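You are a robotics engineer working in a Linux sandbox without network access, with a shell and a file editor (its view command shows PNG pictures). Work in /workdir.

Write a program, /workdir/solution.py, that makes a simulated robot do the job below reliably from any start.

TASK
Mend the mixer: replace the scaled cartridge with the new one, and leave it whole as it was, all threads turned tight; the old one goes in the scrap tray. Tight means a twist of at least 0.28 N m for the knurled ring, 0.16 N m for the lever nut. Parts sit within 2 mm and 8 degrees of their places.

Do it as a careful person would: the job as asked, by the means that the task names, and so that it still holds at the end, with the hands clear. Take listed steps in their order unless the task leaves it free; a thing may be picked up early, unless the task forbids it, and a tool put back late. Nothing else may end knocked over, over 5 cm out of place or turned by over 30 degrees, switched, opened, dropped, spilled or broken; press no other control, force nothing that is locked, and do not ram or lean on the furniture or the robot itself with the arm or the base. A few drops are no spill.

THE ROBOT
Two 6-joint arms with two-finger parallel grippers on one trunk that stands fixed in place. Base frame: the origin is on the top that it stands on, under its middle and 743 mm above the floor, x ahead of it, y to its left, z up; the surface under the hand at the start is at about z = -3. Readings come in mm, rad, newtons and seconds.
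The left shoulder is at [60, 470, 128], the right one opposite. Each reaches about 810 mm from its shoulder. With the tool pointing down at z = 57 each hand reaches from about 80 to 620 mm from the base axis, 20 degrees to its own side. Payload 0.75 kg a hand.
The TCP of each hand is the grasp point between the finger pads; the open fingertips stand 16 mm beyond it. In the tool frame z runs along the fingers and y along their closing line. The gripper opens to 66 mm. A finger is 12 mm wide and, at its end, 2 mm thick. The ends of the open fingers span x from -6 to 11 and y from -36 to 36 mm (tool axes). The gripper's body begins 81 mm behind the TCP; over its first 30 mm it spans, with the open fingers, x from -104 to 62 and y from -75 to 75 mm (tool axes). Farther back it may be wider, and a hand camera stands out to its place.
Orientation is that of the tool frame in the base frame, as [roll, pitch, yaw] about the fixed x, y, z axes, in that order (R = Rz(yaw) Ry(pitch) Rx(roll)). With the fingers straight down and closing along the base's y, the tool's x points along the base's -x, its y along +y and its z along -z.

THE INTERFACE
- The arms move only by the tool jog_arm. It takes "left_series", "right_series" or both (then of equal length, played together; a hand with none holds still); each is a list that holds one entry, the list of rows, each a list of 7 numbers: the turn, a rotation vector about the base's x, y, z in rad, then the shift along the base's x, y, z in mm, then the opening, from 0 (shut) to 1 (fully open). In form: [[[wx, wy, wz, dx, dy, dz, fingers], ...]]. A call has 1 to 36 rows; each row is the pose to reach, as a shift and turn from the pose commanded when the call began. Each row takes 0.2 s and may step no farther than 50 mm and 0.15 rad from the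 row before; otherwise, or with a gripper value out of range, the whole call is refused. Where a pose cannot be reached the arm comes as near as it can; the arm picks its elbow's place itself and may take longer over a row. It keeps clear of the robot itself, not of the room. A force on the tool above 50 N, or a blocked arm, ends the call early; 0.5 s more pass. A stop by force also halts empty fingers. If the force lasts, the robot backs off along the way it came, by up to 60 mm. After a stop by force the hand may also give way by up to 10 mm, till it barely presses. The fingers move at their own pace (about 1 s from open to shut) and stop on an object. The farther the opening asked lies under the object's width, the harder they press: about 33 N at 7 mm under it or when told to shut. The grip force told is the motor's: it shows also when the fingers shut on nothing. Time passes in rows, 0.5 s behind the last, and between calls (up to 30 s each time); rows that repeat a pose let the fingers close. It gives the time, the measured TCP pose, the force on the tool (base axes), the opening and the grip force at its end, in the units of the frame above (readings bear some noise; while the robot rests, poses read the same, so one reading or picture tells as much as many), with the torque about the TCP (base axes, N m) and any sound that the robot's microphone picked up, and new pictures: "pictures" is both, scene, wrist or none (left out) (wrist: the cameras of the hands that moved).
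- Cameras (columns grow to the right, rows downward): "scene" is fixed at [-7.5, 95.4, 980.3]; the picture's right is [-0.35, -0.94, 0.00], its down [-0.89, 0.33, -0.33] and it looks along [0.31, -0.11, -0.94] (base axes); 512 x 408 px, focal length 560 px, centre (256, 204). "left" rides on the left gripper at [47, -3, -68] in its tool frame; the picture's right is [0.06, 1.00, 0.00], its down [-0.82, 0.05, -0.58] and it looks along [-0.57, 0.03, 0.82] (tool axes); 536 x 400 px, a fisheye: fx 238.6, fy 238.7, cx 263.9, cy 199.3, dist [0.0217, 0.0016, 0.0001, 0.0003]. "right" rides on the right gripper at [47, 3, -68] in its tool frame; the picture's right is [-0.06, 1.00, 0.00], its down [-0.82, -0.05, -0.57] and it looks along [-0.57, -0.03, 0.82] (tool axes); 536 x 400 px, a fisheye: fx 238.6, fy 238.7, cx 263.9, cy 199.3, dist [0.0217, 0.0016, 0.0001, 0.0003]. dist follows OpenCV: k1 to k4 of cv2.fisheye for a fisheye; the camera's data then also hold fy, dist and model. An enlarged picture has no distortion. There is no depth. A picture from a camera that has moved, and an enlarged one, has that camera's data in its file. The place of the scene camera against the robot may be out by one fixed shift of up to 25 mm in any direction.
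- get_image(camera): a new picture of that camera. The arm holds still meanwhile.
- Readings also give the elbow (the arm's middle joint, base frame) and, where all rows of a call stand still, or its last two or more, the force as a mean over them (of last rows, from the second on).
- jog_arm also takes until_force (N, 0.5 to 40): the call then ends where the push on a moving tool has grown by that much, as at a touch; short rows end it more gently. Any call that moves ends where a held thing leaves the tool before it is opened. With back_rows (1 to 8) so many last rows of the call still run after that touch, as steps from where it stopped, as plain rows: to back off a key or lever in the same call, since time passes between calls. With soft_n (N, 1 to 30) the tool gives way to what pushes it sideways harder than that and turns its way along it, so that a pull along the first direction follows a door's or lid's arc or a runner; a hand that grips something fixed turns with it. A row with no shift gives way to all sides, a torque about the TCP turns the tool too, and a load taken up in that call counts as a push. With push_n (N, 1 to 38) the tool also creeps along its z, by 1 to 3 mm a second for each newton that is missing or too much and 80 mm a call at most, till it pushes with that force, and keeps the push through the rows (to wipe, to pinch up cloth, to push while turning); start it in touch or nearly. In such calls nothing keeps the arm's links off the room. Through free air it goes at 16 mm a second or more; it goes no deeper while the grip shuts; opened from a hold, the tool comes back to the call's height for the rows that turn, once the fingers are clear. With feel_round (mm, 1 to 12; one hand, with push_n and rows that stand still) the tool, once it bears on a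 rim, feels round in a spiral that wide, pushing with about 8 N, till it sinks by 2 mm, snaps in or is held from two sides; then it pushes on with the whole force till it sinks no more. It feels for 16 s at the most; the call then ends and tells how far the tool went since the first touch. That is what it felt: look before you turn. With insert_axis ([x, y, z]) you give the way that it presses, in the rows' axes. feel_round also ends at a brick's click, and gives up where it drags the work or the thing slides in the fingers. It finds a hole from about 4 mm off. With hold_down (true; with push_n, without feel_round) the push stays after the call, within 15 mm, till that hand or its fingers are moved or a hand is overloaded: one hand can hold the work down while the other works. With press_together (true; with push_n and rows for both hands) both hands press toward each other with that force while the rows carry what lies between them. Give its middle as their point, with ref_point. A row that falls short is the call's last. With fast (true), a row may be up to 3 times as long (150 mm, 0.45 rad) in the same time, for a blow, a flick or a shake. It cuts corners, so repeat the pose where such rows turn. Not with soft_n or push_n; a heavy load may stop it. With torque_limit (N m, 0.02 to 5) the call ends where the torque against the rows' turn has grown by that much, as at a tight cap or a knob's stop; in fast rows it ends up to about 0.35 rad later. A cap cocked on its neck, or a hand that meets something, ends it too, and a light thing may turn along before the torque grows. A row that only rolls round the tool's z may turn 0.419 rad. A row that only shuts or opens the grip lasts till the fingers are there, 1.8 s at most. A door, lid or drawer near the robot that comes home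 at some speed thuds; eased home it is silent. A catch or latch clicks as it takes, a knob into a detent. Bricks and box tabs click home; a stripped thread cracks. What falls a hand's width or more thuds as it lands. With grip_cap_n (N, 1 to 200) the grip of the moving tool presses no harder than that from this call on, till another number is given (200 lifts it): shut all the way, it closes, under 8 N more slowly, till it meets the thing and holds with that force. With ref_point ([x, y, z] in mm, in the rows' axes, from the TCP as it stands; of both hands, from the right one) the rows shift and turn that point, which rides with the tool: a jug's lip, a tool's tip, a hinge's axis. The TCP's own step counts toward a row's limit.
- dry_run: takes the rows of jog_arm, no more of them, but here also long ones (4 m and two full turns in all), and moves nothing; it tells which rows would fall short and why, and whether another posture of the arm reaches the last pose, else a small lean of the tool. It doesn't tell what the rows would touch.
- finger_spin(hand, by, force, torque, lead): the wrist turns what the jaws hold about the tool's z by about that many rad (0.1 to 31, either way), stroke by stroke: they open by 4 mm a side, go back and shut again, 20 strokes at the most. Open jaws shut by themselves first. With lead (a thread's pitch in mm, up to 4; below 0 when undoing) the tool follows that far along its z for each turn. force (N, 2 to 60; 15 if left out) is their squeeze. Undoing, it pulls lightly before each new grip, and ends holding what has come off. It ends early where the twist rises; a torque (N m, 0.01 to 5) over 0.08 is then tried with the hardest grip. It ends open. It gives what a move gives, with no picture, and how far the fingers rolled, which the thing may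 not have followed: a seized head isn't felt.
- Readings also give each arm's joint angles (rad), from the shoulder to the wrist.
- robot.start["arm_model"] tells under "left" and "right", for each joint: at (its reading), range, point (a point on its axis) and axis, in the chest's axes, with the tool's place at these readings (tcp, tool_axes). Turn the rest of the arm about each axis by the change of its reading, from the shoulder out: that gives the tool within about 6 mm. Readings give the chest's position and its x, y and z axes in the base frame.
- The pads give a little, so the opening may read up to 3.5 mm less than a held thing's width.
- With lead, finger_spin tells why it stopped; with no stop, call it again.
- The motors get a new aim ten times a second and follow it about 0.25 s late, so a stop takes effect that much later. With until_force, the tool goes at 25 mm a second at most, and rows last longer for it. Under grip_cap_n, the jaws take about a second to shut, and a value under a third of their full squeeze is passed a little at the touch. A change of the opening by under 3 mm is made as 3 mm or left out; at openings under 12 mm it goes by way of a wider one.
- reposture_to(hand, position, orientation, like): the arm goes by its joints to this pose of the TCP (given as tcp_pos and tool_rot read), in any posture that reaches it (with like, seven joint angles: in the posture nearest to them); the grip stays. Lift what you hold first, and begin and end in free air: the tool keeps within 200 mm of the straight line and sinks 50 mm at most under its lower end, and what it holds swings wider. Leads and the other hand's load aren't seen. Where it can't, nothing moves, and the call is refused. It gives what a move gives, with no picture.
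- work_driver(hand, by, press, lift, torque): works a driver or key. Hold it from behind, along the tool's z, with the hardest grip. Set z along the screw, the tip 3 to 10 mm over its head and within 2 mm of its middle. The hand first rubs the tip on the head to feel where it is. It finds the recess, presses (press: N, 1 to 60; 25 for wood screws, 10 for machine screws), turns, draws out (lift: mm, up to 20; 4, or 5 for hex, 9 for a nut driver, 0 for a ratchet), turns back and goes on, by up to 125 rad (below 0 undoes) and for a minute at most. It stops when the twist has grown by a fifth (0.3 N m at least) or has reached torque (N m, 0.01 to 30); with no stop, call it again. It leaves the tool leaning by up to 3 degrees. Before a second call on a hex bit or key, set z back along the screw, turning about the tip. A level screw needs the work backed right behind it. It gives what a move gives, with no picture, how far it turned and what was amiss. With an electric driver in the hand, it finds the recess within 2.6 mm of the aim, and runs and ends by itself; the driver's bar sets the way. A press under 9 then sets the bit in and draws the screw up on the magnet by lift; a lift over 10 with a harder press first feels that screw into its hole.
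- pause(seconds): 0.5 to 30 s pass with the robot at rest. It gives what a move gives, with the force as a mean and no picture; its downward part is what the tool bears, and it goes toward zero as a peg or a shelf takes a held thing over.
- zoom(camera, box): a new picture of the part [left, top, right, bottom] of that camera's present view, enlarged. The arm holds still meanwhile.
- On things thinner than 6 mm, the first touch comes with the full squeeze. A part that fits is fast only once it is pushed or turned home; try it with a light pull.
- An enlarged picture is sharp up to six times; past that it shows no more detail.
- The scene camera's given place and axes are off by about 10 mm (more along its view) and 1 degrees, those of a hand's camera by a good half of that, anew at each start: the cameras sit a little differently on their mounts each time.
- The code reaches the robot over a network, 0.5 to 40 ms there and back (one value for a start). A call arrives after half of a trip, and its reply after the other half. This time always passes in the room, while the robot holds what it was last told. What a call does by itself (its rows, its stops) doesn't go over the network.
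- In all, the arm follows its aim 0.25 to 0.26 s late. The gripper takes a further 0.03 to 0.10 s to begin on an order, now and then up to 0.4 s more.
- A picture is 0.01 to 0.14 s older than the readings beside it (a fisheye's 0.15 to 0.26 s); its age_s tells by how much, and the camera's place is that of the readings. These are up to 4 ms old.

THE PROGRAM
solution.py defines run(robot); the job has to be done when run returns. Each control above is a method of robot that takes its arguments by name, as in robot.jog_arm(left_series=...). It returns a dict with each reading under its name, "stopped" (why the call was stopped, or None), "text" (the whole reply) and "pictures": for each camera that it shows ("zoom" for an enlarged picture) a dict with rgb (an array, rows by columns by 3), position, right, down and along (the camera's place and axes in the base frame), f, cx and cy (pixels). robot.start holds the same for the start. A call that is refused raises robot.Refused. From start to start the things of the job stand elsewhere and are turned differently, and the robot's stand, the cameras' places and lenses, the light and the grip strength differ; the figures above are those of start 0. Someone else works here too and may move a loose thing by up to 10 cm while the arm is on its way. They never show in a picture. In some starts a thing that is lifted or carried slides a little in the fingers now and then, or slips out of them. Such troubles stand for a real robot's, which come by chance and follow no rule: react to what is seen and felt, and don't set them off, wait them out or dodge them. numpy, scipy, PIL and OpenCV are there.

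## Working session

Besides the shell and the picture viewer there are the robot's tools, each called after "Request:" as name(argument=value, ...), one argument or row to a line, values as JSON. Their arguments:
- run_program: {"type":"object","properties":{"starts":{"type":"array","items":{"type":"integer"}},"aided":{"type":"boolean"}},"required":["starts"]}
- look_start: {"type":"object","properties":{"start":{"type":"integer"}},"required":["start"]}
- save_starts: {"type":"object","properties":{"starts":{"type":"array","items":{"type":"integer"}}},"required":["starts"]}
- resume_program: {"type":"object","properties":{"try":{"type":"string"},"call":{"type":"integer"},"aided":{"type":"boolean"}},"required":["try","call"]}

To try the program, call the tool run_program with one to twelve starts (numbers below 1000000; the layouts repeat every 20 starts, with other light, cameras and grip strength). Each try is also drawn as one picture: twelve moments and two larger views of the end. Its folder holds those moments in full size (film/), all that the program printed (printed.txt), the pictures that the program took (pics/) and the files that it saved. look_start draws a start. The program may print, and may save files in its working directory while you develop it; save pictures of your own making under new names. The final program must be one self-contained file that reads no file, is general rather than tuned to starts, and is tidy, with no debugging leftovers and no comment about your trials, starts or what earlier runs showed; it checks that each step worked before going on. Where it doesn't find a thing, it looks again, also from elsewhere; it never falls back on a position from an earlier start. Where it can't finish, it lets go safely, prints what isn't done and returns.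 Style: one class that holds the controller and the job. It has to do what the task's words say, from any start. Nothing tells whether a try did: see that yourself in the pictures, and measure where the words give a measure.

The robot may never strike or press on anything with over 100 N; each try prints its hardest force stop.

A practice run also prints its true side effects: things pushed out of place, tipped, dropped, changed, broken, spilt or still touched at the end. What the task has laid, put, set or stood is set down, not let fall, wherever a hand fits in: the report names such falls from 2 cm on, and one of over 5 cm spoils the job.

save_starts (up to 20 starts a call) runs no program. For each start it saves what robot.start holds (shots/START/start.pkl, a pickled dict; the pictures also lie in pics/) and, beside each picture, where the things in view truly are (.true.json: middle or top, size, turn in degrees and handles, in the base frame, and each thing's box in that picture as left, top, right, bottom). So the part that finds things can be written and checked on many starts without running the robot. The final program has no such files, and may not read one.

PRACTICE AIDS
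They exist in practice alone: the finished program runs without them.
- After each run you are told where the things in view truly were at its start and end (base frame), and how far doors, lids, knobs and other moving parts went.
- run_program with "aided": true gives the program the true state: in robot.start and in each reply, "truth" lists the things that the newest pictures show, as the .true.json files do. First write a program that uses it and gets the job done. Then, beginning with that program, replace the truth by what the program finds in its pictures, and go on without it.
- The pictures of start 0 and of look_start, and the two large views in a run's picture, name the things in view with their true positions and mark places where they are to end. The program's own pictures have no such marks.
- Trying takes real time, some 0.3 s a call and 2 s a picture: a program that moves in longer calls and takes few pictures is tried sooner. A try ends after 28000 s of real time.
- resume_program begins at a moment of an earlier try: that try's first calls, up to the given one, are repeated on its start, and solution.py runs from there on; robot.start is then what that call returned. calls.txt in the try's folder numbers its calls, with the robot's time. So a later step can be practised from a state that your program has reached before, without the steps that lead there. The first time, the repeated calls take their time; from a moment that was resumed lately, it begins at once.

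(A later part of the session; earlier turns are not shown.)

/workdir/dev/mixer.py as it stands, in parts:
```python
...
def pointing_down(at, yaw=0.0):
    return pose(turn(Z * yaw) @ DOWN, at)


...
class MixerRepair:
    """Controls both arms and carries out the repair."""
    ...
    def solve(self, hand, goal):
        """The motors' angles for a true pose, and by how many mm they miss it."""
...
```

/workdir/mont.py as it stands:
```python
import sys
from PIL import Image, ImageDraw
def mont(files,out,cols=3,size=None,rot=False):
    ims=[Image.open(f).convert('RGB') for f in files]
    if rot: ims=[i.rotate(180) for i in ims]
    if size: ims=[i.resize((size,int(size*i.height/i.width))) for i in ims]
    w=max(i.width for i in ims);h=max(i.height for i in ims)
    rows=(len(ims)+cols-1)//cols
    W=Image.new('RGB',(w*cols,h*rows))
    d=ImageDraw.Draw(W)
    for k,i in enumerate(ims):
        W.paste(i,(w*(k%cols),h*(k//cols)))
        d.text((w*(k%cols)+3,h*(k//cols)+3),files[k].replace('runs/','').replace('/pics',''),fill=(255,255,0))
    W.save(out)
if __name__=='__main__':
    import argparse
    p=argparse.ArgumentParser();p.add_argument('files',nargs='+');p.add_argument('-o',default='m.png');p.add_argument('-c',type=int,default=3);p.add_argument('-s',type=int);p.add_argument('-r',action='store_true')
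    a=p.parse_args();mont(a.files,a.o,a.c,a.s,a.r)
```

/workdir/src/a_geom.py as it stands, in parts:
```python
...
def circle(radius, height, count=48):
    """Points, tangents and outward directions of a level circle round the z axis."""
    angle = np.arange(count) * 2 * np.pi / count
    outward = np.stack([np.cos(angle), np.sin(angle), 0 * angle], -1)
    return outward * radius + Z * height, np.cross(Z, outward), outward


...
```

```bash
cd /workdir && cut -c1-190 runs/025_start5/log.txt | awk '!/^[3-7] -/ || NR%6==0' ; python mont.py runs/025_start5/s*.png -c 6 -s 320
```

```text
tip [  0.6  -0.6 110.5] tilt [ 0.4 -0. ] yaw -174.8 gap 54.1 grip 0.0 F [-1.3, 0.7, 1.1] Tz 0.06
== checkpoint ringdone call 466 t 557.0
grip tip [-79.6 131.5   3.1] tilt [-0.2 -0.3] yaw -0.0 gap 47.0 grip 30.7 F [1.7, -2.5, -0.8] Tz 0.02
   dn 0 tip [  0.    0.8 132.3] tilt [0.3 0.3] yaw 0.0 gap 47.0 grip 30.3 F [5.5, -7.4, 0.1] Tz 0.04
   dn 0 tip [  0.2   1.3 129.7] tilt [0.3 0.2] yaw 0.1 gap 47.0 grip 30.2 F [5.9, -7.7, 0.5] Tz 0.01
   dn 0 tip [  0.2   0.7 126.8] tilt [0.2 0.1] yaw 0.0 gap 47.0 grip 31.1 F [2.2, -3.7, 2.6] Tz 0.02
   dn 1 tip [ -0.2   1.6 123.2] tilt [0.2 0.3] yaw 0.0 gap 47.0 grip 30.9 F [2.7, -3.4, 2.7] Tz 0.01
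   dn 0 tip [ -0.3   1.6 123. ] tilt [-0.1  0. ] yaw 0.1 gap 47.0 grip 31.1 F [-0.2, 0.3, 13.1] Tz 0.02
   dn 3 tip [  0.2   0.3 116.1] tilt [0.6 0.3] yaw 0.1 gap 47.0 grip 30.9 F [-2.9, 4.0, 0.6] Tz 0.03
   dn 0 tip [  0.5   0.2 113.2] tilt [-0.1 -0. ] yaw 0.2 gap 47.0 grip 30.8 F [6.2, -9.6, -0.3] Tz 0.01
   dn 0 tip [  0.8  -0.4 113. ] tilt [-0.5 -0.3] yaw 0.1 gap 47.0 grip 30.9 F [1.8, -5.2, 14.1] Tz 0.04
   dn 3 tip [  1.   -0.5 113.3] tilt [-0.6 -0.3] yaw 0.1 gap 47.0 grip 30.9 F [-2.2, 2.8, 10.8] Tz -0.01
   dn 6 tip [  1.   -0.7 113.3] tilt [-0.5 -0.2] yaw 0.1 gap 47.0 grip 31.0 F [-3.8, 7.1, 11.0] Tz -0.04
   dn 6 tip [  1.1  -0.4 113.2] tilt [-0.5 -0.3] yaw 0.1 gap 47.0 grip 30.5 F [0.1, -0.7, 16.3] Tz 0.02
dome cover: [320.  79. 118.] yaw -85.0 tilt 0 z [107.0, 129.0] size [48.0, 48.0, 21.0]
dome cover: [321.  78. 118.] yaw -85.0 tilt 0 z [108.0, 129.0] size [48.0, 48.0, 21.0]
== checkpoint domedone call 524 t 622.1
grip tip [-39.  200.1   4.6] tilt [-0.3 -0.1] yaw 0.0 gap 47.4 grip 30.8 F [2.4, -1.6, -0.1] Tz 0.05
mixer lever: [287.  75. 172.] yaw -85.0 tilt 0 z [161.0, 183.0] size [48.0, 113.0, 22.0]
== checkpoint leverabove call 553 t 659.5
   dn 0 tip [ -0.3   0.5 165.4] tilt [ 0.3 -0.1] yaw -0.3 gap 47.4 grip 30.9 F [6.9, -10.6, 0.9] Tz -0.01
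   dn 0 tip [ -1.1   1.2 160.6] tilt [0.3 0.2] yaw -0.1 gap 47.4 grip 30.5 F [3.7, -6.1, -1.9] Tz -0.01
   dn 0 tip [ -1.3   2.1 155.1] tilt [0.4 0.2] yaw -0.1 gap 47.4 grip 30.7 F [2.5, -4.6, -0.5] Tz 0.04
   dn 0 tip [ -1.2   0.8 149. ] tilt [0.3 0.3] yaw -0.1 gap 47.4 grip 31.2 F [1.5, -1.1, 1.2] Tz -0.02
   dn 0 tip [  0.5   0.6 143.6] tilt [0.2 0. ] yaw -0.1 gap 47.4 grip 30.3 F [4.4, -5.9, 1.4] Tz -0.02
   dn 0 tip [  0.5   0.3 138.3] tilt [ 0.  -0.1] yaw -0.1 gap 47.4 grip 30.5 F [5.3, -7.3, 0.7] Tz -0.01
   dn 0 tip [  0.5   0.2 135.6] tilt [-0.4 -0.1] yaw -0.1 gap 47.4 grip 30.9 F [1.1, -3.0, 11.9] Tz 0.01
   dn 0 tip [  0.5   0.3 135.6] tilt [-0.3 -0.2] yaw -0.1 gap 47.4 grip 30.7 F [-0.8, 2.1, 8.9] Tz 0.0
   dn 3 tip [  0.5   0.3 135.6] tilt [-0.3 -0.2] yaw -0.1 gap 47.4 grip 31.0 F [0.0, -0.7, 10.4] Tz 0.0
   dn 6 tip [  0.5   0.2 135.6] tilt [-0.3 -0.2] yaw -0.1 gap 47.4 grip 31.0 F [-2.0, 3.5, 12.2] Tz 0.0
   dn 6 tip [  0.5   0.3 135.6] tilt [-0.3 -0.2] yaw -0.1 gap 47.4 grip 30.7 F [-0.7, 0.3, 14.6] Tz 0.03
mixer lever: [288.  76. 139.] yaw -85.0 tilt 0 z [128.0, 150.0] size [48.0, 113.0, 22.0]
mixer lever: [288.  76. 140.] yaw -85.0 tilt 0 z [129.0, 151.0] size [48.0, 113.0, 22.0]
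== checkpoint leverdone call 573 t 677.6
grip tip [ 19.2 130.    2.7] tilt [-0.4 -0.3] yaw 0.2 gap 22.9 grip 31.3 F [0.6, -1.1, -0.4] Tz 0.03
lever nut: [320.  78. 169.] yaw -12.0 tilt 1 z [161.0, 177.0] size [24.0, 24.0, 15.0]
== checkpoint nutabove call 596 t 707.9
   dn 0 tip [ -0.   -0.5 163.9] tilt [-0.2 -0. ] yaw 80.3 gap 22.9 grip 31.1 F [0.9, -1.7, 3.5] Tz 0.0
   dn 0 tip [ -0.2  -0.4 162.2] tilt [-0.1 -0. ] yaw 80.4 gap 22.9 grip 31.4 F [2.7, -4.2, 2.4] Tz 0.0
   dn 2 tip [ -0.3  -0.2 159.2] tilt [-0.1  0. ] yaw 80.0 gap 22.9 grip 31.1 F [2.5, -4.0, 2.2] Tz 0.0
   dn 2 tip [  0.5   0.2 156.1] tilt [-0.  -0.1] yaw 80.3 gap 22.9 grip 30.9 F [2.3, -3.2, 1.7] Tz 0.01
   dn 2 tip [  0.1   0.4 154.4] tilt [ 0.  -0.1] yaw 80.2 gap 22.9 grip 30.7 F [-0.2, -0.5, 9.8] Tz 0.02
   dn 3 tip [  0.1   0.4 154.4] tilt [-0.1 -0.1] yaw 80.3 gap 22.9 grip 31.6 F [0.7, -1.8, 16.0] Tz 0.02
   dn 6 tip [  0.2   0.3 154.4] tilt [-0.5 -0.3] yaw 80.1 gap 22.9 grip 31.5 F [0.3, -1.5, 16.0] Tz -0.01
   dn 6 tip [  0.1   0.3 154.3] tilt [-0.2  0. ] yaw 80.2 gap 22.9 grip 31.5 F [-5.3, 8.9, 9.5] Tz 0.02
   dn 6 tip [  0.1   0.4 154.3] tilt [-0.2 -0.2] yaw 80.1 gap 22.9 grip 30.6 F [2.0, -1.8, 17.6] Tz -0.03
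lever nut: [321.  79. 157.] yaw -13.0 tilt 0 z [149.0, 164.0] size [24.0, 24.0, 15.0]
0 -1.2 -1.191 tip [  0.3   0.1 154. ] tilt [-0.  -0.2] yaw 12.1 gap 22.8 grip 30.5 F [-3.7, 5.8, 4.1] Tz -0.03
0 -2.4 -1.205 tip [  0.4  -0.3 153.6] tilt [-0.   0.1] yaw -56.9 gap 22.8 grip 31.6 F [-4.0, 6.3, 5.1] Tz 0.05
0 -3.6 -1.2 tip [  0.1  -0.3 153.4] tilt [0.1 0.2] yaw -125.7 gap 22.8 grip 30.9 F [-3.9, 6.1, 5.0] Tz 0.01
0 -4.8 -1.196 tip [ -0.    0.  153.2] tilt [0.2 0.2] yaw 165.8 gap 22.8 grip 31.1 F [-2.6, 4.0, 9.5] Tz 0.02
lever nut: [321.  79. 156.] yaw 72.0 tilt 0 z [148.0, 163.0] size [24.0, 24.0, 15.0] mixer lever: [288.  76. 140.] yaw -85.0 tilt 0 z [129.0, 151.0] size [48.0, 113.0, 22.0]
1 -1.2 -1.197 tip [ -0.2  -0.3 152.3] tilt [-0.5 -0.1] yaw 11.7 gap 22.6 grip 30.5 F [3.6, -5.0, 1.5] Tz 0.02
1 -2.4 -1.196 tip [ -0.    0.3 152.4] tilt [-0.5 -0. ] yaw -56.7 gap 22.6 grip 30.7 F [4.4, -5.3, -0.1] Tz 0.02
1 -3.6 -1.2 tip [  0.5   0.3 152.3] tilt [-0.5 -0.1] yaw -125.5 gap 22.7 grip 31.0 F [3.0, -3.7, -1.5] Tz 0.07
1 -4.8 -1.203 tip [  0.7   0.2 152.2] tilt [-0.5 -0.4] yaw 165.5 gap 22.7 grip 30.6 F [6.7, -10.2, 2.8] Tz 0.01
lever nut: [321.  79. 155.] yaw 157.0 tilt 0 z [148.0, 163.0] size [24.0, 24.0, 15.0] mixer lever: [288.  76. 140.] yaw -85.0 tilt 0 z [129.0, 151.0] size [48.0, 113.0, 22.0]
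2 -1.2 -1.186 tip [  0.1  -0.  151.6] tilt [ 0.1 -0.1] yaw 12.2 gap 22.6 grip 30.7 F [-5.0, 9.4, 3.3] Tz 0.02
2 -2.4 -1.202 tip [  0.1  -0.  151.4] tilt [0.1 0. ] yaw -56.7 gap 22.6 grip 30.9 F [-4.5, 6.8, 4.8] Tz 0.04
2 -3.6 -1.195 tip [  0.2  -0.1 151.1] tilt [0.3 0.1] yaw -125.2 gap 22.6 grip 30.5 F [-6.0, 9.8, 4.8] Tz 0.0
2 -4.8 -1.2 tip [ -0.   -0.  150.9] tilt [0.4 0.1] yaw 166.0 gap 22.6 grip 31.1 F [-1.0, 2.0, 12.4] Tz 0.02
lever nut: [321.  79. 154.] yaw -115.0 tilt 0 z [147.0, 162.0] size [24.0, 24.0, 15.0] mixer lever: [288.  76. 140.] yaw -85.0 tilt 0 z [129.0, 151.0] size [48.0, 113.0, 22.0]
== checkpoint nutin call 641 t 758.6
3 -0.45 -0.147 tip [  0.    0.  151.3] tilt [-0.4 -0.3] yaw 55.2 gap 22.8 grip 31.2 F [4.4, -6.9, 2.6] Tz 0.06
3 -1.35 -0.152 tip [  0.1  -0.  151.2] tilt [-0.6 -0.1] yaw 3.2 gap 22.8 grip 30.9 F [0.7, -1.6, -1.6] Tz 0.02
3 -2.25 -0.138 tip [  0.1   0.1 151.1] tilt [-0.6 -0. ] yaw -47.8 gap 22.8 grip 30.8 F [2.1, -3.0, -1.7] Tz 0.04
3 -3.15 -0.148 tip [  0.1   0.  151.2] tilt [-0.3  0. ] yaw -99.9 gap 22.7 grip 30.8 F [-0.5, 1.8, -3.3] Tz 0.03
3 -4.05 -0.152 tip [  0.1   0.  151. ] tilt [-0.4 -0.1] yaw -151.5 gap 22.7 grip 31.8 F [2.8, -3.9, -0.8] Tz 0.04
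lever nut: [321.  79. 154.] yaw -25.0 tilt 0 z [146.0, 161.0] size [24.0, 24.0, 15.0] mixer lever: [288.  76. 140.] yaw -85.0 tilt 0 z [129.0, 151.0] size [48.0, 113.0, 22.0]
4 -0.9 -0.155 tip [  0.4   0.2 151.5] tilt [-0.1 -0. ] yaw 28.6 gap 22.8 grip 30.7 F [-1.1, 1.7, 2.5] Tz 0.03
4 -1.8 -0.153 tip [  0.3   0.1 151.4] tilt [-0.   0.2] yaw -22.9 gap 22.8 grip 31.2 F [-3.0, 4.5, 1.7] Tz 0.0
4 -2.7 -0.156 tip [  0.2  -0.  151.2] tilt [0.1 0.3] yaw -74.6 gap 22.8 grip 30.8 F [-3.4, 5.3, 3.6] Tz 0.03
4 -3.6 -0.155 tip [  0.   -0.1 151.1] tilt [0.2 0.3] yaw -126.1 gap 22.8 grip 31.2 F [-4.7, 6.8, 4.0] Tz 0.05
4 -4.5 -0.151 tip [ -0.1   0.1 150.9] tilt [0.5 0.5] yaw -177.5 gap 22.8 grip 31.1 F [-1.0, 1.8, 6.2] Tz 0.02
lever nut: [321.  79. 153.] yaw 65.0 tilt 0 z [145.0, 160.0] size [24.0, 24.0, 15.0] mixer lever: [288.  78. 140.] yaw -89.0 tilt 0 z [129.0, 150.0] size [48.0, 113.0, 22.0]
5 -0.45 -0.146 tip [  0.2   0.2 151.2] tilt [-0.1 -0.1] yaw 55.3 gap 22.8 grip 30.7 F [0.3, 1.6, 9.1] Tz 0.05
5 -1.35 -0.141 tip [  0.3   0.1 151.1] tilt [-0.2  0. ] yaw 4.3 gap 22.8 grip 31.3 F [1.4, -3.7, 13.0] Tz 0.18
== checkpoint nutsnug call 729 t 829.0
-0.031 tip [  0.3   0.  151.1] tilt [-0.3  0.1] yaw 2.6 gap 22.8 grip 30.6 F [-2.8, 2.9, 8.4] Tz 0.18 []
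-0.028 tip [  0.3   0.  151.1] tilt [-0.3  0.1] yaw 0.8 gap 22.8 grip 31.2 F [-0.1, -1.9, 8.8] Tz 0.21 []
-0.021 tip [  0.2   0.  151.1] tilt [-0.3  0.1] yaw -0.5 gap 22.8 grip 30.8 F [0.2, -1.1, 9.2] Tz 0.23 []
-0.025 tip [  0.3   0.  151. ] tilt [-0.3  0. ] yaw -2.2 gap 22.8 grip 30.8 F [3.1, -4.8, 13.5] Tz 0.3 []
-0.026 tip [  0.3   0.1 151. ] tilt [-0.3  0. ] yaw -3.9 gap 22.8 grip 31.1 F [3.8, -5.4, 13.8] Tz 0.27 []
-0.023 tip [  0.4   0.1 150.9] tilt [-0.4  0. ] yaw -5.5 gap 22.8 grip 31.1 F [4.5, -5.3, 14.7] Tz 0.24 []
-0.022 tip [  0.4  -0.  150.9] tilt [-0.4 -0.1] yaw -7.0 gap 22.8 grip 31.1 F [1.1, -1.3, 13.3] Tz 0.31 []
-0.022 tip [  0.4  -0.  150.9] tilt [-0.5 -0. ] yaw -8.4 gap 22.8 grip 31.0 F [0.9, 1.1, 10.0] Tz 0.34 []
-0.033 tip [  0.4  -0.  150.9] tilt [-0.4  0.1] yaw -10.6 gap 22.8 grip 31.5 F [-3.0, 3.4, 7.1] Tz 0.3 []
-0.023 tip [  0.4  -0.  150.8] tilt [-0.4  0.1] yaw -12.1 gap 22.7 grip 30.9 F [-1.2, 1.9, 7.8] Tz 0.28 []
-0.029 tip [  0.3   0.2 150.9] tilt [-0.4  0. ] yaw -14.1 gap 22.7 grip 31.1 F [-2.9, 4.2, 7.4] Tz 0.26 []
-0.021 tip [  0.3   0.2 150.9] tilt [-0.4  0.1] yaw -15.3 gap 22.7 grip 30.6 F [-1.8, 2.6, 6.7] Tz 0.31 []
-0.028 tip [  0.3   0.2 150.8] tilt [-0.4  0.1] yaw -17.1 gap 22.7 grip 31.3 F [-0.1, -1.3, 7.7] Tz 0.35 []
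-0.025 tip [  0.3   0.2 150.8] tilt [-0.4  0.1] yaw -18.7 gap 22.7 grip 31.0 F [0.6, 0.2, 7.9] Tz 0.4 []
lever nut: [321.  79. 153.] yaw -28.0 tilt 0 z [145.0, 160.0] size [24.0, 24.0, 15.0] mixer lever: [288.  74. 139.] yaw -82.0 tilt 0 z [129.0, 150.0] size [48.0, 113.0, 22.0]
-0.133 tip [  0.    0.2 150.8] tilt [-0.3  0.2] yaw -26.3 gap 22.8 grip 30.9 F [-3.9, 4.8, 6.1] Tz 0.48 []
lever nut: [321.  79. 153.] yaw -33.0 tilt 0 z [145.0, 160.0] size [24.0, 24.0, 15.0] mixer lever: [288.  74. 139.] yaw -82.0 tilt 0 z [129.0, 150.0] size [48.0, 113.0, 22.0]
-0.14 tip [ -0.5   0.4 150.6] tilt [-0.1  0.3] yaw -34.4 gap 22.8 grip 30.9 F [-3.4, 5.2, 7.6] Tz 0.54 []
lever nut: [321.  79. 153.] yaw -38.0 tilt 0 z [145.0, 160.0] size [24.0, 24.0, 15.0] mixer lever: [288.  74. 139.] yaw -82.0 tilt 0 z [129.0, 150.0] size [48.0, 113.0, 22.0]
-0.152 tip [ -1.4   1.2 150.5] tilt [0.1 0.4] yaw -43.2 gap 23.0 grip 30.9 F [-3.7, 4.7, 7.9] Tz 0.51 []
lever nut: [321.  79. 153.] yaw -41.0 tilt 0 z [145.0, 160.0] size [24.0, 24.0, 15.0] mixer lever: [288.  74. 139.] yaw -82.0 tilt 0 z [129.0, 150.0] size [48.0, 113.0, 22.0]
-0.159 tip [ -1.9   3.  150.6] tilt [0.5 0.7] yaw -52.2 gap 22.6 grip 30.9 F [-4.2, 5.4, 14.7] Tz 0.5 []
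lever nut: [321.  79. 153.] yaw -41.0 tilt 0 z [145.0, 160.0] size [24.0, 24.0, 15.0] mixer lever: [288.  74. 139.] yaw -82.0 tilt 0 z [129.0, 150.0] size [48.0, 113.0, 22.0]
```

View /workdir/m.png

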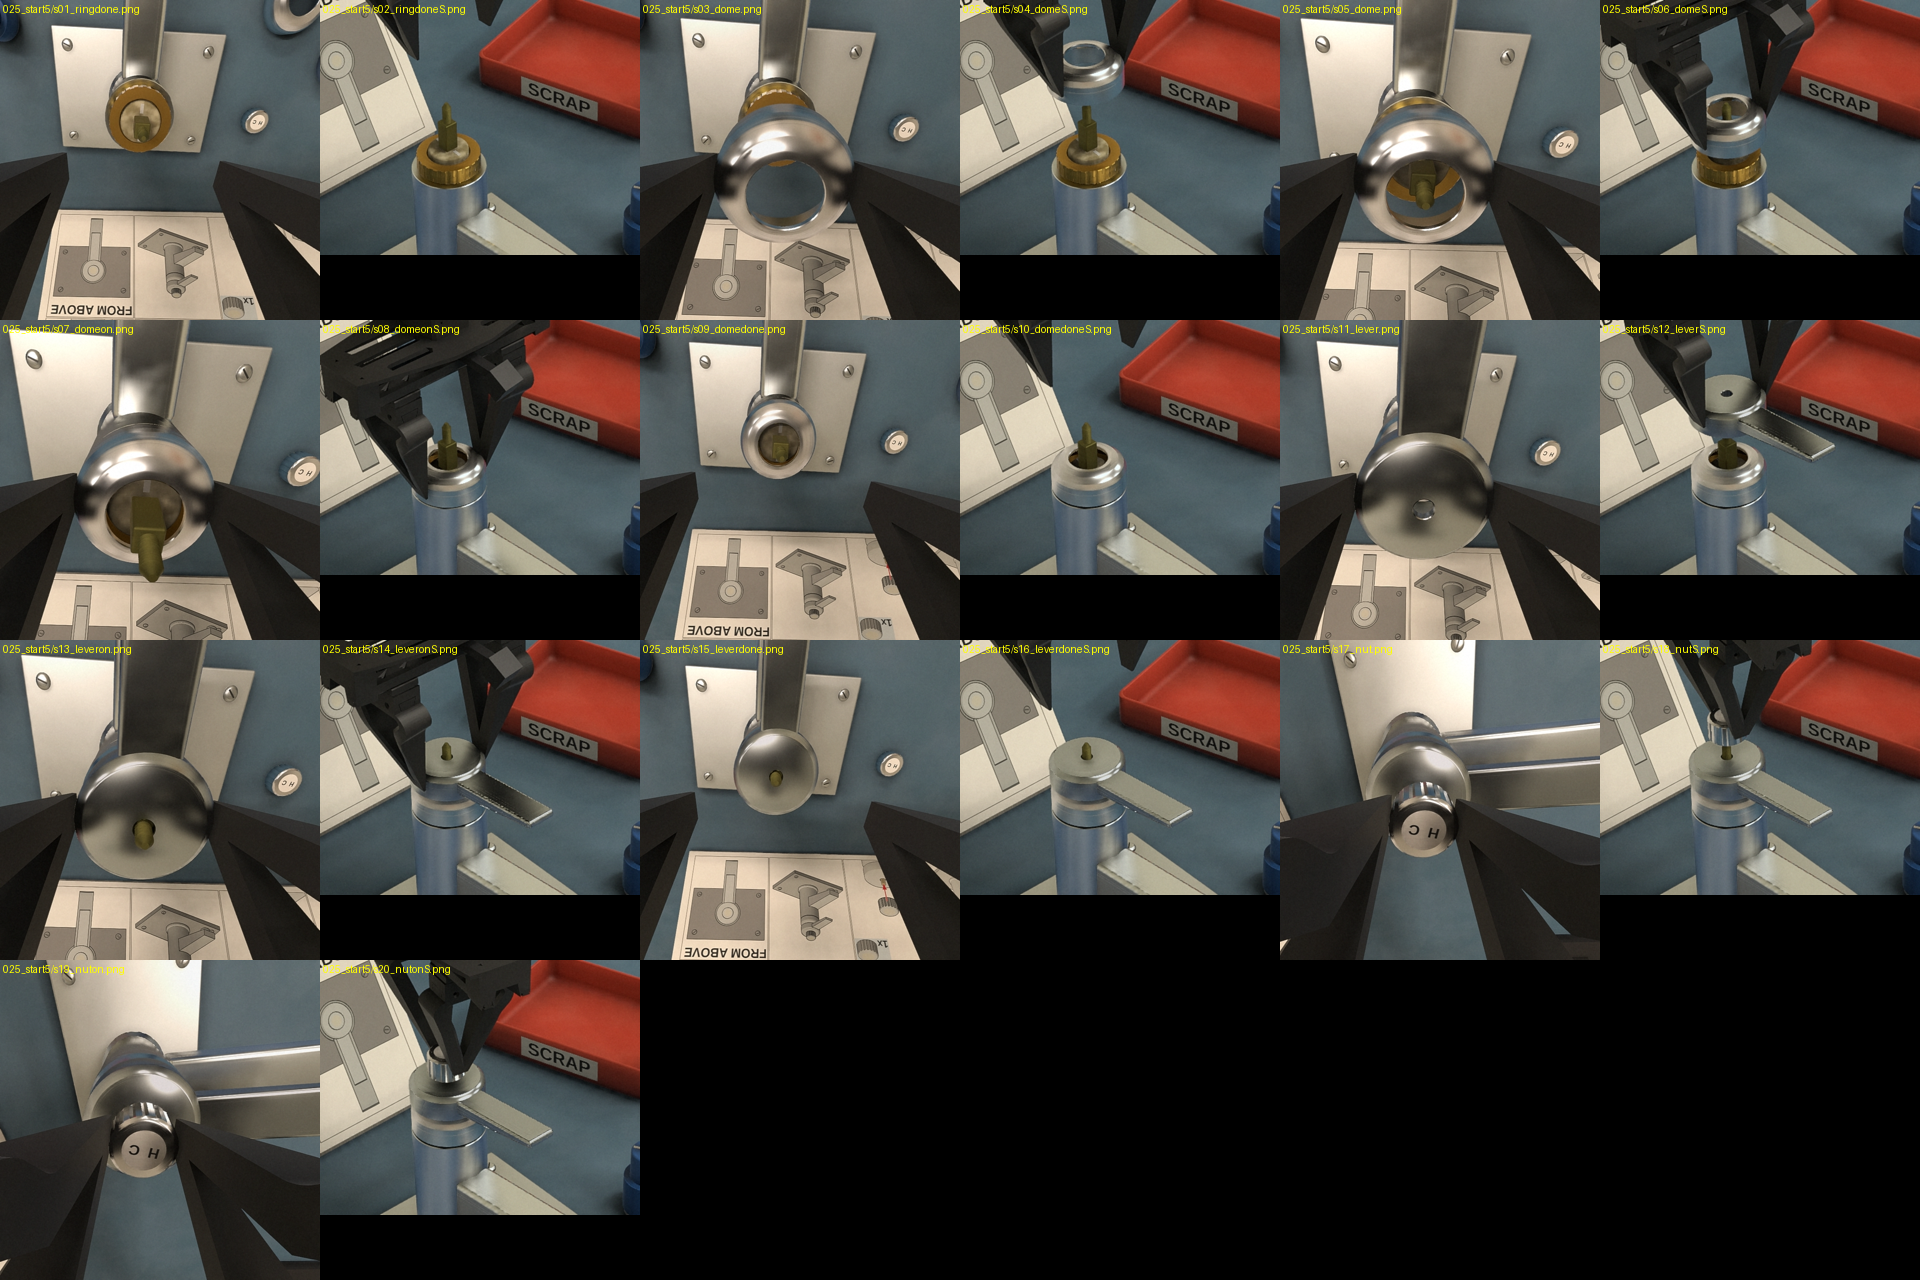

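```bash
cd /workdir && python mont.py $(for i in $(seq 0 19); do echo shots/$i/pics/000_scene.png; done) -c 5 -s 384; python - <<'EOF'
import json,pickle,numpy as np
for i in range(20):
    T={}
    for c in ('scene','left','right'):
        for t in json.load(open(f'shots/{i}/pics/000_{c}.true.json'))['things']:
            if 'centre' in t: T[t['name']]=t
    s=pickle.load(open(f'shots/{i}/start.pkl','rb'))
    print(i,*[f"{n[:5]} {[int(v) for v in T[n]['centre'][:2]]} {int(T[n]['yaw'])}" for n in('dome cover','new cartridge','scrap tray','leaflet')],np.round(s['pictures']['scene']['position']),np.round(s['pictures']['scene']['along'],2),np.round(s['left_tcp_pos']),np.round(s['right_tcp_pos']))
print({k:v for k,v in s['arm_model']['left'].items()})
EOF
```

```text
0 dome  [282, 57] -93 new c [203, -136] -110 scrap [331, -168] -111 leafl [606, 2] -98 [ -8.  95. 980.] [ 0.31 -0.11 -0.94] [277.  80. 298.] [ 264. -116.  298.]Traceback (most recent call last):
  File "<stdin>", line 8, in <module>
KeyError: 'scrap tray'
```

View /workdir/m.png

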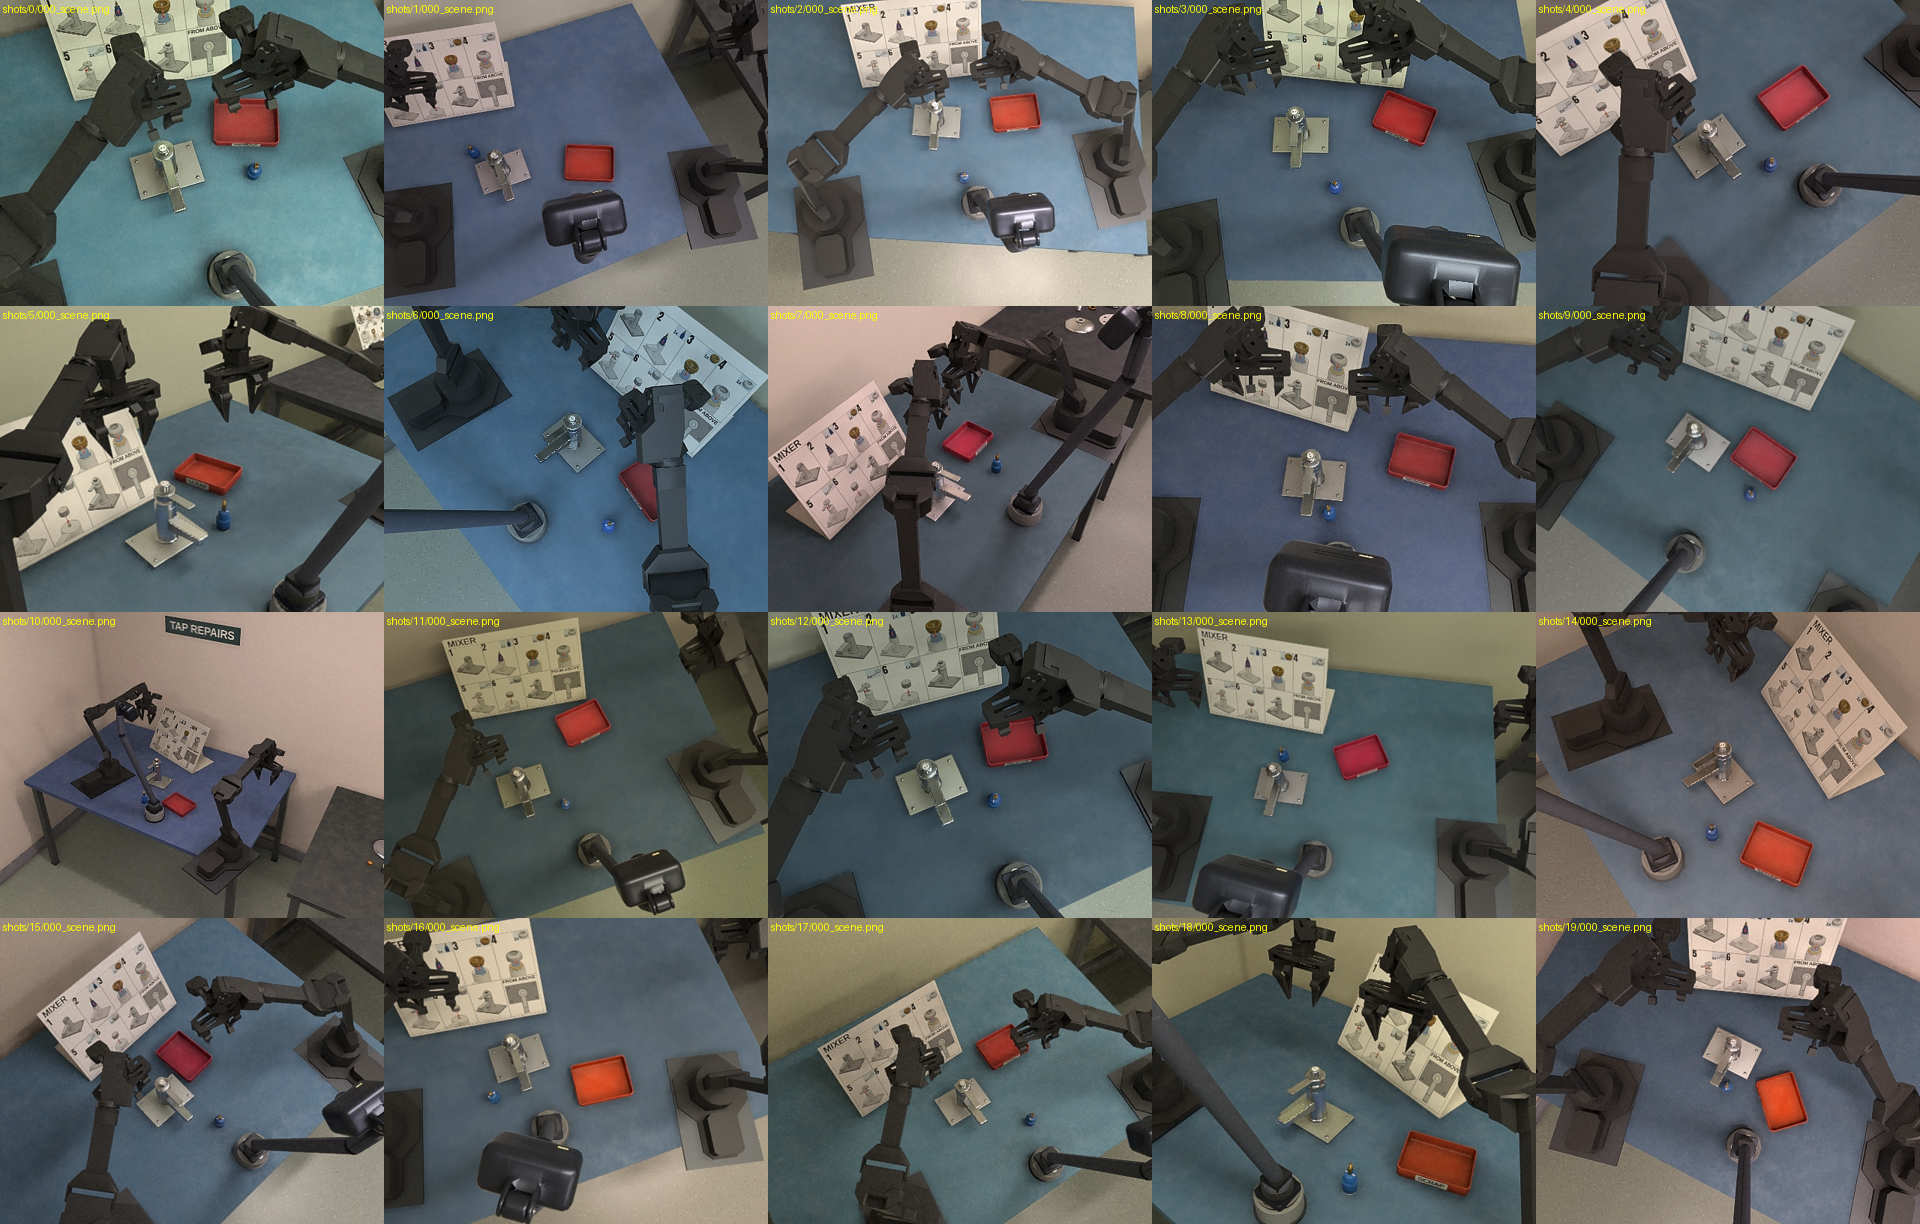

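```bash
cd /workdir && cat > dev/lay.py <<'EOF'
import json,pickle,numpy as np,cv2
def truth(i):
    T={}
    for c in ('scene','left','right'):
        for t in json.load(open(f'/workdir/shots/{i}/pics/000_{c}.true.json'))['things']:
            if 'centre' in t: T[t['name']]=t
            elif t['name'] not in T: T[t['name']]=dict(t,centre=t['top'])
    return T
if __name__=='__main__':
  ims=[]
  for i in range(20):
    T=truth(i)
    s=pickle.load(open(f'shots/{i}/start.pkl','rb'))
    print(i,*[f"{n[:5]} {[int(v) for v in T[n]['centre'][:2]]} {int(T[n]['yaw'])}" for n in('dome cover','new cartridge','scrap tray','leaflet')],np.round(s['left_tcp_pos']),np.round(s['right_tcp_pos']),np.round(s['left_tool_rot'],1),np.round(s['right_tool_rot'],1))
    im=np.full((300,380,3),255,np.uint8);k=.34
    P=lambda p:(int(190-p[1]*k),int(265-p[0]*k))
    def rect(c,sz,yaw,col):
        a=np.radians(yaw);R=np.array([[np.cos(a),-np.sin(a)],[np.sin(a),np.cos(a)]])
        cv2.polylines(im,[np.array([P(np.array(c[:2])+R@[x*sz[0]/2,y*sz[1]/2]) for x,y in((1,1),(1,-1),(-1,-1),(-1,1))])],True,col)
    rect(T['dome cover']['centre'],(160,110),T['dome cover']['yaw'],(0,0,0));rect(T['mixer lever']['centre'],(30,113),T['mixer lever']['yaw'],(0,0,0))
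    rect(T['scrap tray']['centre'],(160,120),T['scrap tray']['yaw'],(0,0,255));rect(T['leaflet']['centre'],(420,193),T['leaflet']['yaw'],(0,150,0))
    cv2.circle(im,P(T['new cartridge']['centre']),6,(255,0,0),-1);cv2.circle(im,P((0,0)),int(55*k),(90,90,90),-1)
    for y in(470,-470):
        for r in(250,470): cv2.circle(im,P((60,y)),int(r*k),(200,200,200))
    cv2.putText(im,str(i),(5,20),0,.6,(0,0,0));cv2.rectangle(im,(0,0),(379,299),0);ims.append(im)
  cv2.imwrite('m.png',np.vstack([np.hstack(ims[k:k+5]) for k in range(0,20,5)]))
EOF
python dev/lay.py
```

```text
0 dome  [282, 57] -93 new c [203, -136] -110 scrap [331, -168] -111 leafl [606, 2] -98 [277.  80. 298.] [ 264. -116.  298.] [ 3.1 -0.   3.1] [-3.1 -0.  -3.1]
1 dome  [179, 195] -77 new c [253, 282] -60 scrap [163, -92] 79 leafl [500, 350] -87 [293. 354. 300.] [ 300. -469.  325.] [ 3.1 -0.   3.1] [ 3.1 -0.   3.1]
2 dome  [302, 79] -105 new c [88, 28] -6 scrap [277, -187] -95 leafl [555, 94] -94 [264. 116. 296.] [274. -91. 297.] [ 3.1 -0.   3.1] [-3.1 -0.  -3.1]
3 dome  [298, 101] -103 new c [120, 39] -60 scrap [277, -203] -127 leafl [541, -66] -110 [313. 165. 298.] [274. -92. 318.] [ 3.1 -0.   3.1] [-3.1 -0.  -3.1]
4 dome  [274, 132] -98 new c [125, 55] -140 scrap [216, -124] -97 leafl [575, 212] -101 [270. 228. 335.] [ 301. -470.  325.] [ 3.1 -0.   3.1] [ 3.1 -0.   3.1]
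5 dome  [321, 79] -85 new c [273, -53] -56 scrap [459, -159] -158 leafl [547, 210] -84 [308. 174. 299.] [276. -83. 299.] [ 3.1 -0.   3.1] [-3.1 -0.  -3.1]
6 dome  [235, 126] -83 new c [172, -131] -110 scrap [335, -112] -92 leafl [552, 114] -81 [297. 191. 299.] [282. -62. 298.] [ 3.1 -0.   3.1] [-3.1 -0.  -3.1]
7 dome  [262, 109] -91 new c [166, -102] -107 scrap [317, -156] -92 leafl [528, 208] -89 [262. 122. 300.] [281. -63. 300.] [ 3.1 -0.   3.1] [-3.1 -0.  -3.1]
8 dome  [223, 67] -95 new c [125, 25] -89 scrap [274, -217] -106 leafl [520, 152] -108 [311. 168. 298.] [272. -97. 299.] [ 3.1 -0.   3.1] [-3.1 -0.  -3.1]
9 dome  [285, 144] -93 new c [230, -69] -25 scrap [343, -46] -94 leafl [606, 133] -80 [323. 266. 296.] [ 300. -470.  325.] [ 3.1 -0.   3.1] [-3.1 -0.   3.1]
10 dome  [222, 222] -76 new c [36, 125] -148 scrap [148, -37] 92 leafl [527, 332] -93 [255. 332. 361.] [ 300. -470.  324.] [ 3.1 -0.   3.1] [ 3.1 -0.  -3.1]
11 dome  [297, 114] -98 new c [173, 14] -91 scrap [405, -164] -90 leafl [637, -44] -105 [306. 177. 292.] [ 300. -470.  325.] [ 3.1 -0.   3.1] [-3.1 -0.  -3.1]
12 dome  [307, 110] -88 new c [207, -22] -133 scrap [339, -132] -102 leafl [627, 28] -95 [298. 190. 293.] [277. -80. 292.] [ 3.1 -0.   3.1] [-3.1 -0.  -3.1]
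13 dome  [224, 144] -92 new c [325, 151] -111 scrap [348, -108] -65 leafl [548, 231] -96 [331. 369. 300.] [ 300. -470.  325.] [ 3.1 -0.  -3.1] [-3.1 -0.  -3.1]
14 dome  [245, 166] -78 new c [142, 8] -67 scrap [272, -109] -49 leafl [579, 181] -90 [310. 281. 301.] [ 301. -470.  324.] [ 3.1 -0.   3.1] [-3.1 -0.  -3.1]
15 dome  [309, 98] -88 new c [135, 14] -41 scrap [388, -49] 7 leafl [646, 49] -83 [282. 214. 300.] [276. -82. 299.] [ 3.1 -0.   3.1] [-3.1 -0.  -3.1]
16 dome  [225, 73] -78 new c [111, 152] 35 scrap [123, -163] 96 leafl [443, 191] -86 [278. 220. 296.] [ 300. -469.  324.] [ 3.1 -0.   3.1] [ 3.1 -0.  -3.1]
17 dome  [315, 136] -85 new c [147, -30] -149 scrap [432, -88] -86 leafl [550, 269] -81 [322. 267. 295.] [279. -73. 293.] [ 3.1 -0.   3.1] [-3.1 -0.  -3.1]
18 dome  [248, 94] -93 new c [120, -93] -178 scrap [283, -221] -77 leafl [576, 10] -106 [309. 172. 295.] [278. -78. 294.] [ 3.1 -0.   3.1] [-3.1 -0.  -3.1]
19 dome  [273, 102] -103 new c [161, 93] -85 scrap [158, -83] -150 leafl [578, 94] -82 [313. 277. 297.] [284. -50. 296.] [ 3.1 -0.   3.1] [-3.1 -0.  -3.1]
```

View /workdir/m.png

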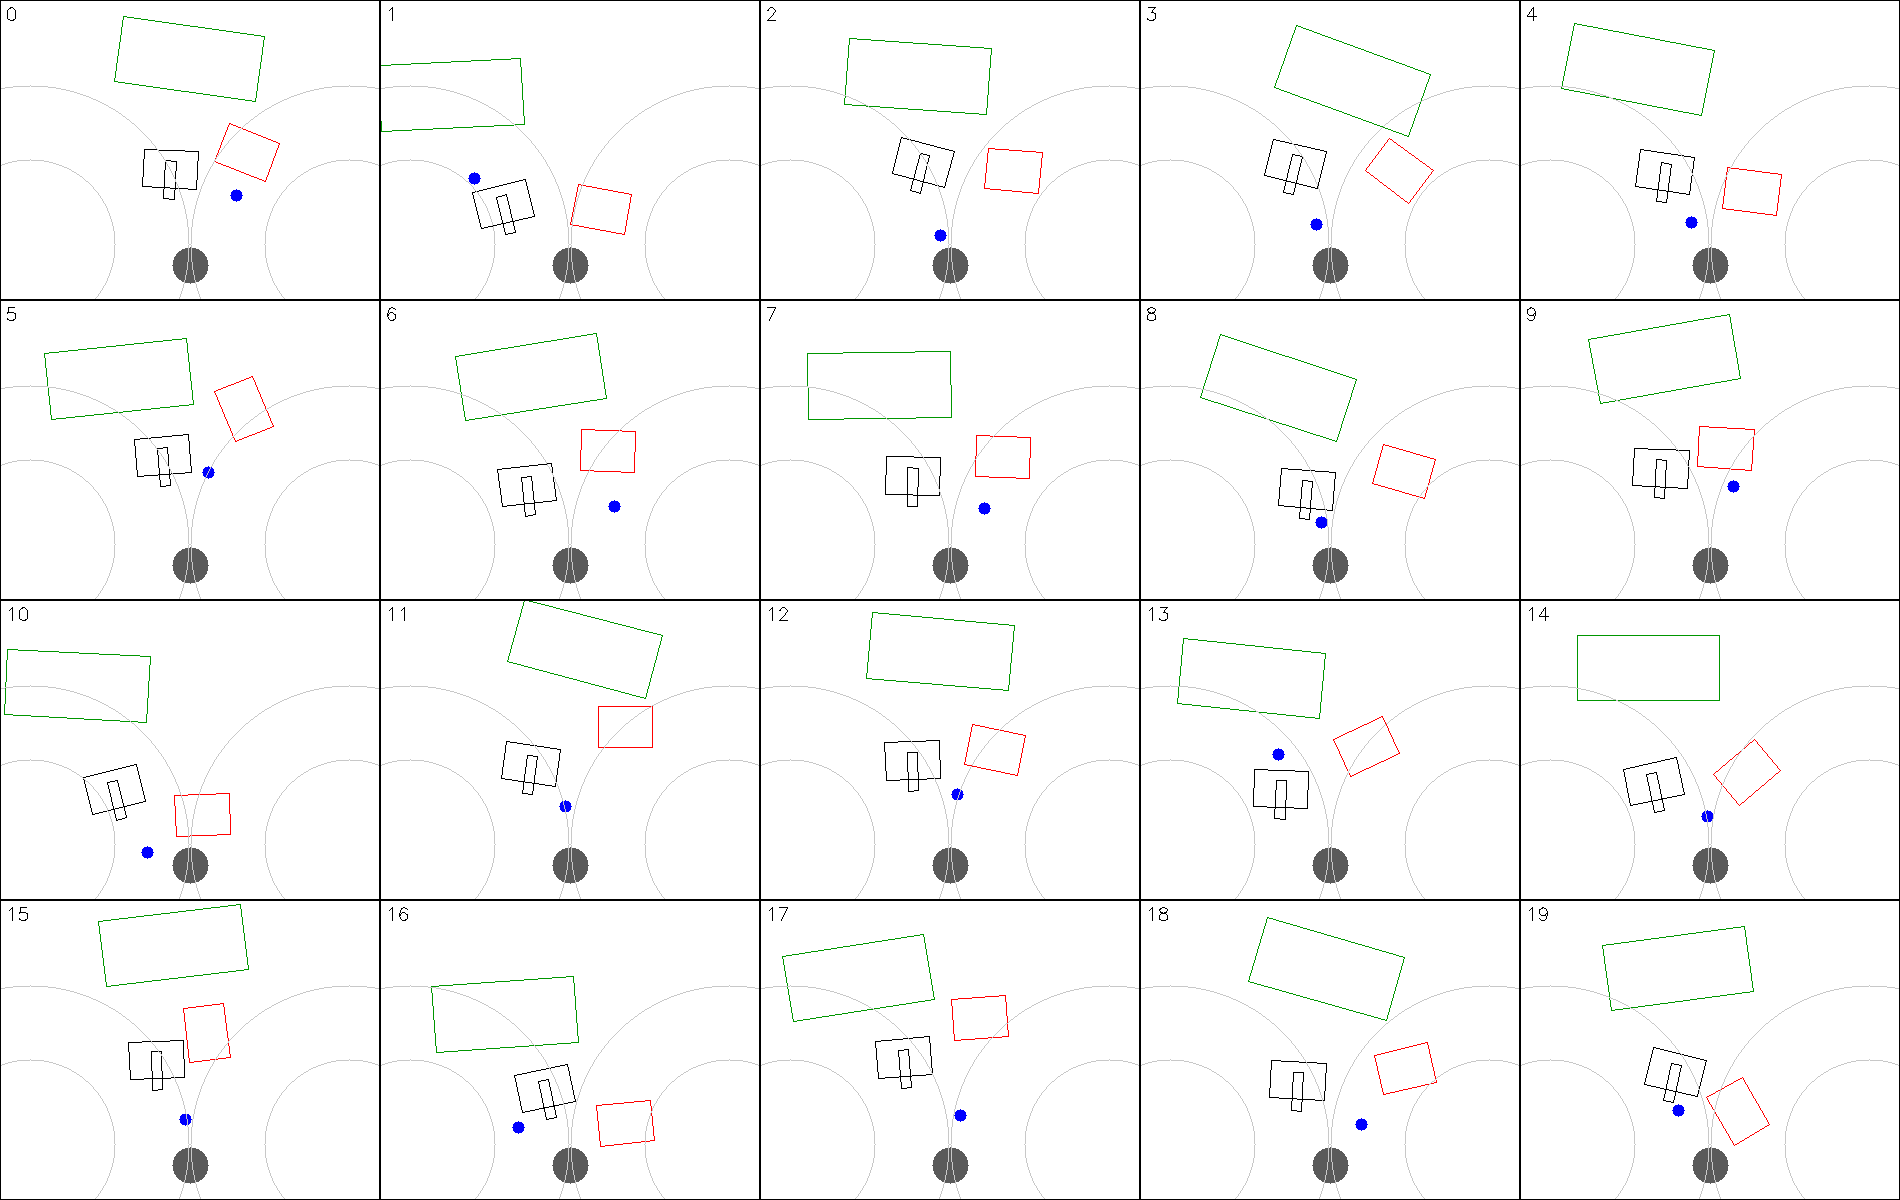

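```bash
cd /workdir && python mont.py shots/{19,8,11,2}/pics/000_left.png shots/{5,15}/pics/000_right.png -c 3 -s 536; cat > dev/t10.py <<'EOF'
import sys;sys.path.insert(0,'/workdir/dev')
from mixer import *
import pickle
class R: start=pickle.load(open('/workdir/shots/0/start.pkl','rb'))
j=MixerRepair(R);print(j.arm['left']['range'],j.arm['left']['points'])
for r in(200,250,400,450,480,500,520,540,560,580):
    print(r,[(z,round(j.solve('left',pointing_down([60+r*.5,470-r*.866,z]))[0][2],2),round(j.solve('left',pointing_down([60+r*.5,470-r*.866,z]))[1])) for z in(20,57,100,150,200,250,300,340)])
EOF
python dev/t10.py | sed 's/np.float64//g'
```

```text
[[-3.05433  3.05433]
 [-1.81514  1.22173]
 [ 0.03491  3.10669]
 [-3.05433  3.05433]
 [-1.8326   2.19911]
 [-3.05433  3.05433]] [[ 60.  470.  -48. ]
 [ 60.  470.    0. ]
 [144.7 317.8 251.5]
 [234.  157.2 330.2]
 [278.7  76.8 369.6]
 [277.8  78.4 264.8]]
200 [(20, (2.59), 0), (57, (2.53), 0), (100, (2.44), 0), (150, (2.31), 0), (200, (2.16), 0), (250, (1.99), 0), (300, (1.8), 0), (340, (1.62), 0)]
250 [(20, (2.43), 0), (57, (2.37), 0), (100, (2.29), 0), (150, (2.17), 0), (200, (2.03), 0), (250, (1.86), 0), (300, (1.67), 0), (340, (1.5), 0)]
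400 [(20, (1.85), 0), (57, (1.8), 0), (100, (1.73), 0), (150, (1.63), 0), (200, (1.49), 0), (250, (1.32), 0), (300, (1.09), 0), (340, (0.85), 0)]
450 [(20, (1.62), 0), (57, (1.57), 0), (100, (1.5), 0), (150, (1.39), 0), (200, (1.24), 0), (250, (1.04), 0), (300, (0.74), 0), (340, (0.03), 28)]
480 [(20, (1.46), 0), (57, (1.41), 0), (100, (1.34), 0), (150, (1.22), 0), (200, (1.05), 0), (250, (0.81), 0), (300, (0.37), 9), (340, (0.03), 28)]
500 [(20, (1.35), 0), (57, (1.3), 0), (100, (1.22), 0), (150, (1.08), 0), (200, (0.9), 0), (250, (0.58), 0), (300, (0.03), 17), (340, (0.03), 38)]
520 [(20, (1.22), 0), (57, (1.17), 0), (100, (1.08), 0), (150, (0.93), 0), (200, (0.7), 0), (250, (0.03), 6), (300, (0.03), 31), (340, (0.03), 51)]
540 [(20, (1.08), 0), (57, (1.02), 0), (100, (0.92), 0), (150, (0.74), 0), (200, (0.32), 0), (250, (0.03), 27), (300, (0.03), 48), (340, (0.03), 66)]
560 [(20, (0.91), 0), (57, (0.84), 0), (100, (0.71), 0), (150, (0.41), 0), (200, (0.08), 23), (250, (0.03), 44), (300, (0.03), 65), (340, (0.03), 82)]
580 [(20, (0.69), 0), (57, (0.59), 0), (100, (0.3), 0), (150, (0.43), 17), (200, (0.03), 39), (250, (0.03), 61), (300, (0.03), 84), (340, (0.03), 100)]
```

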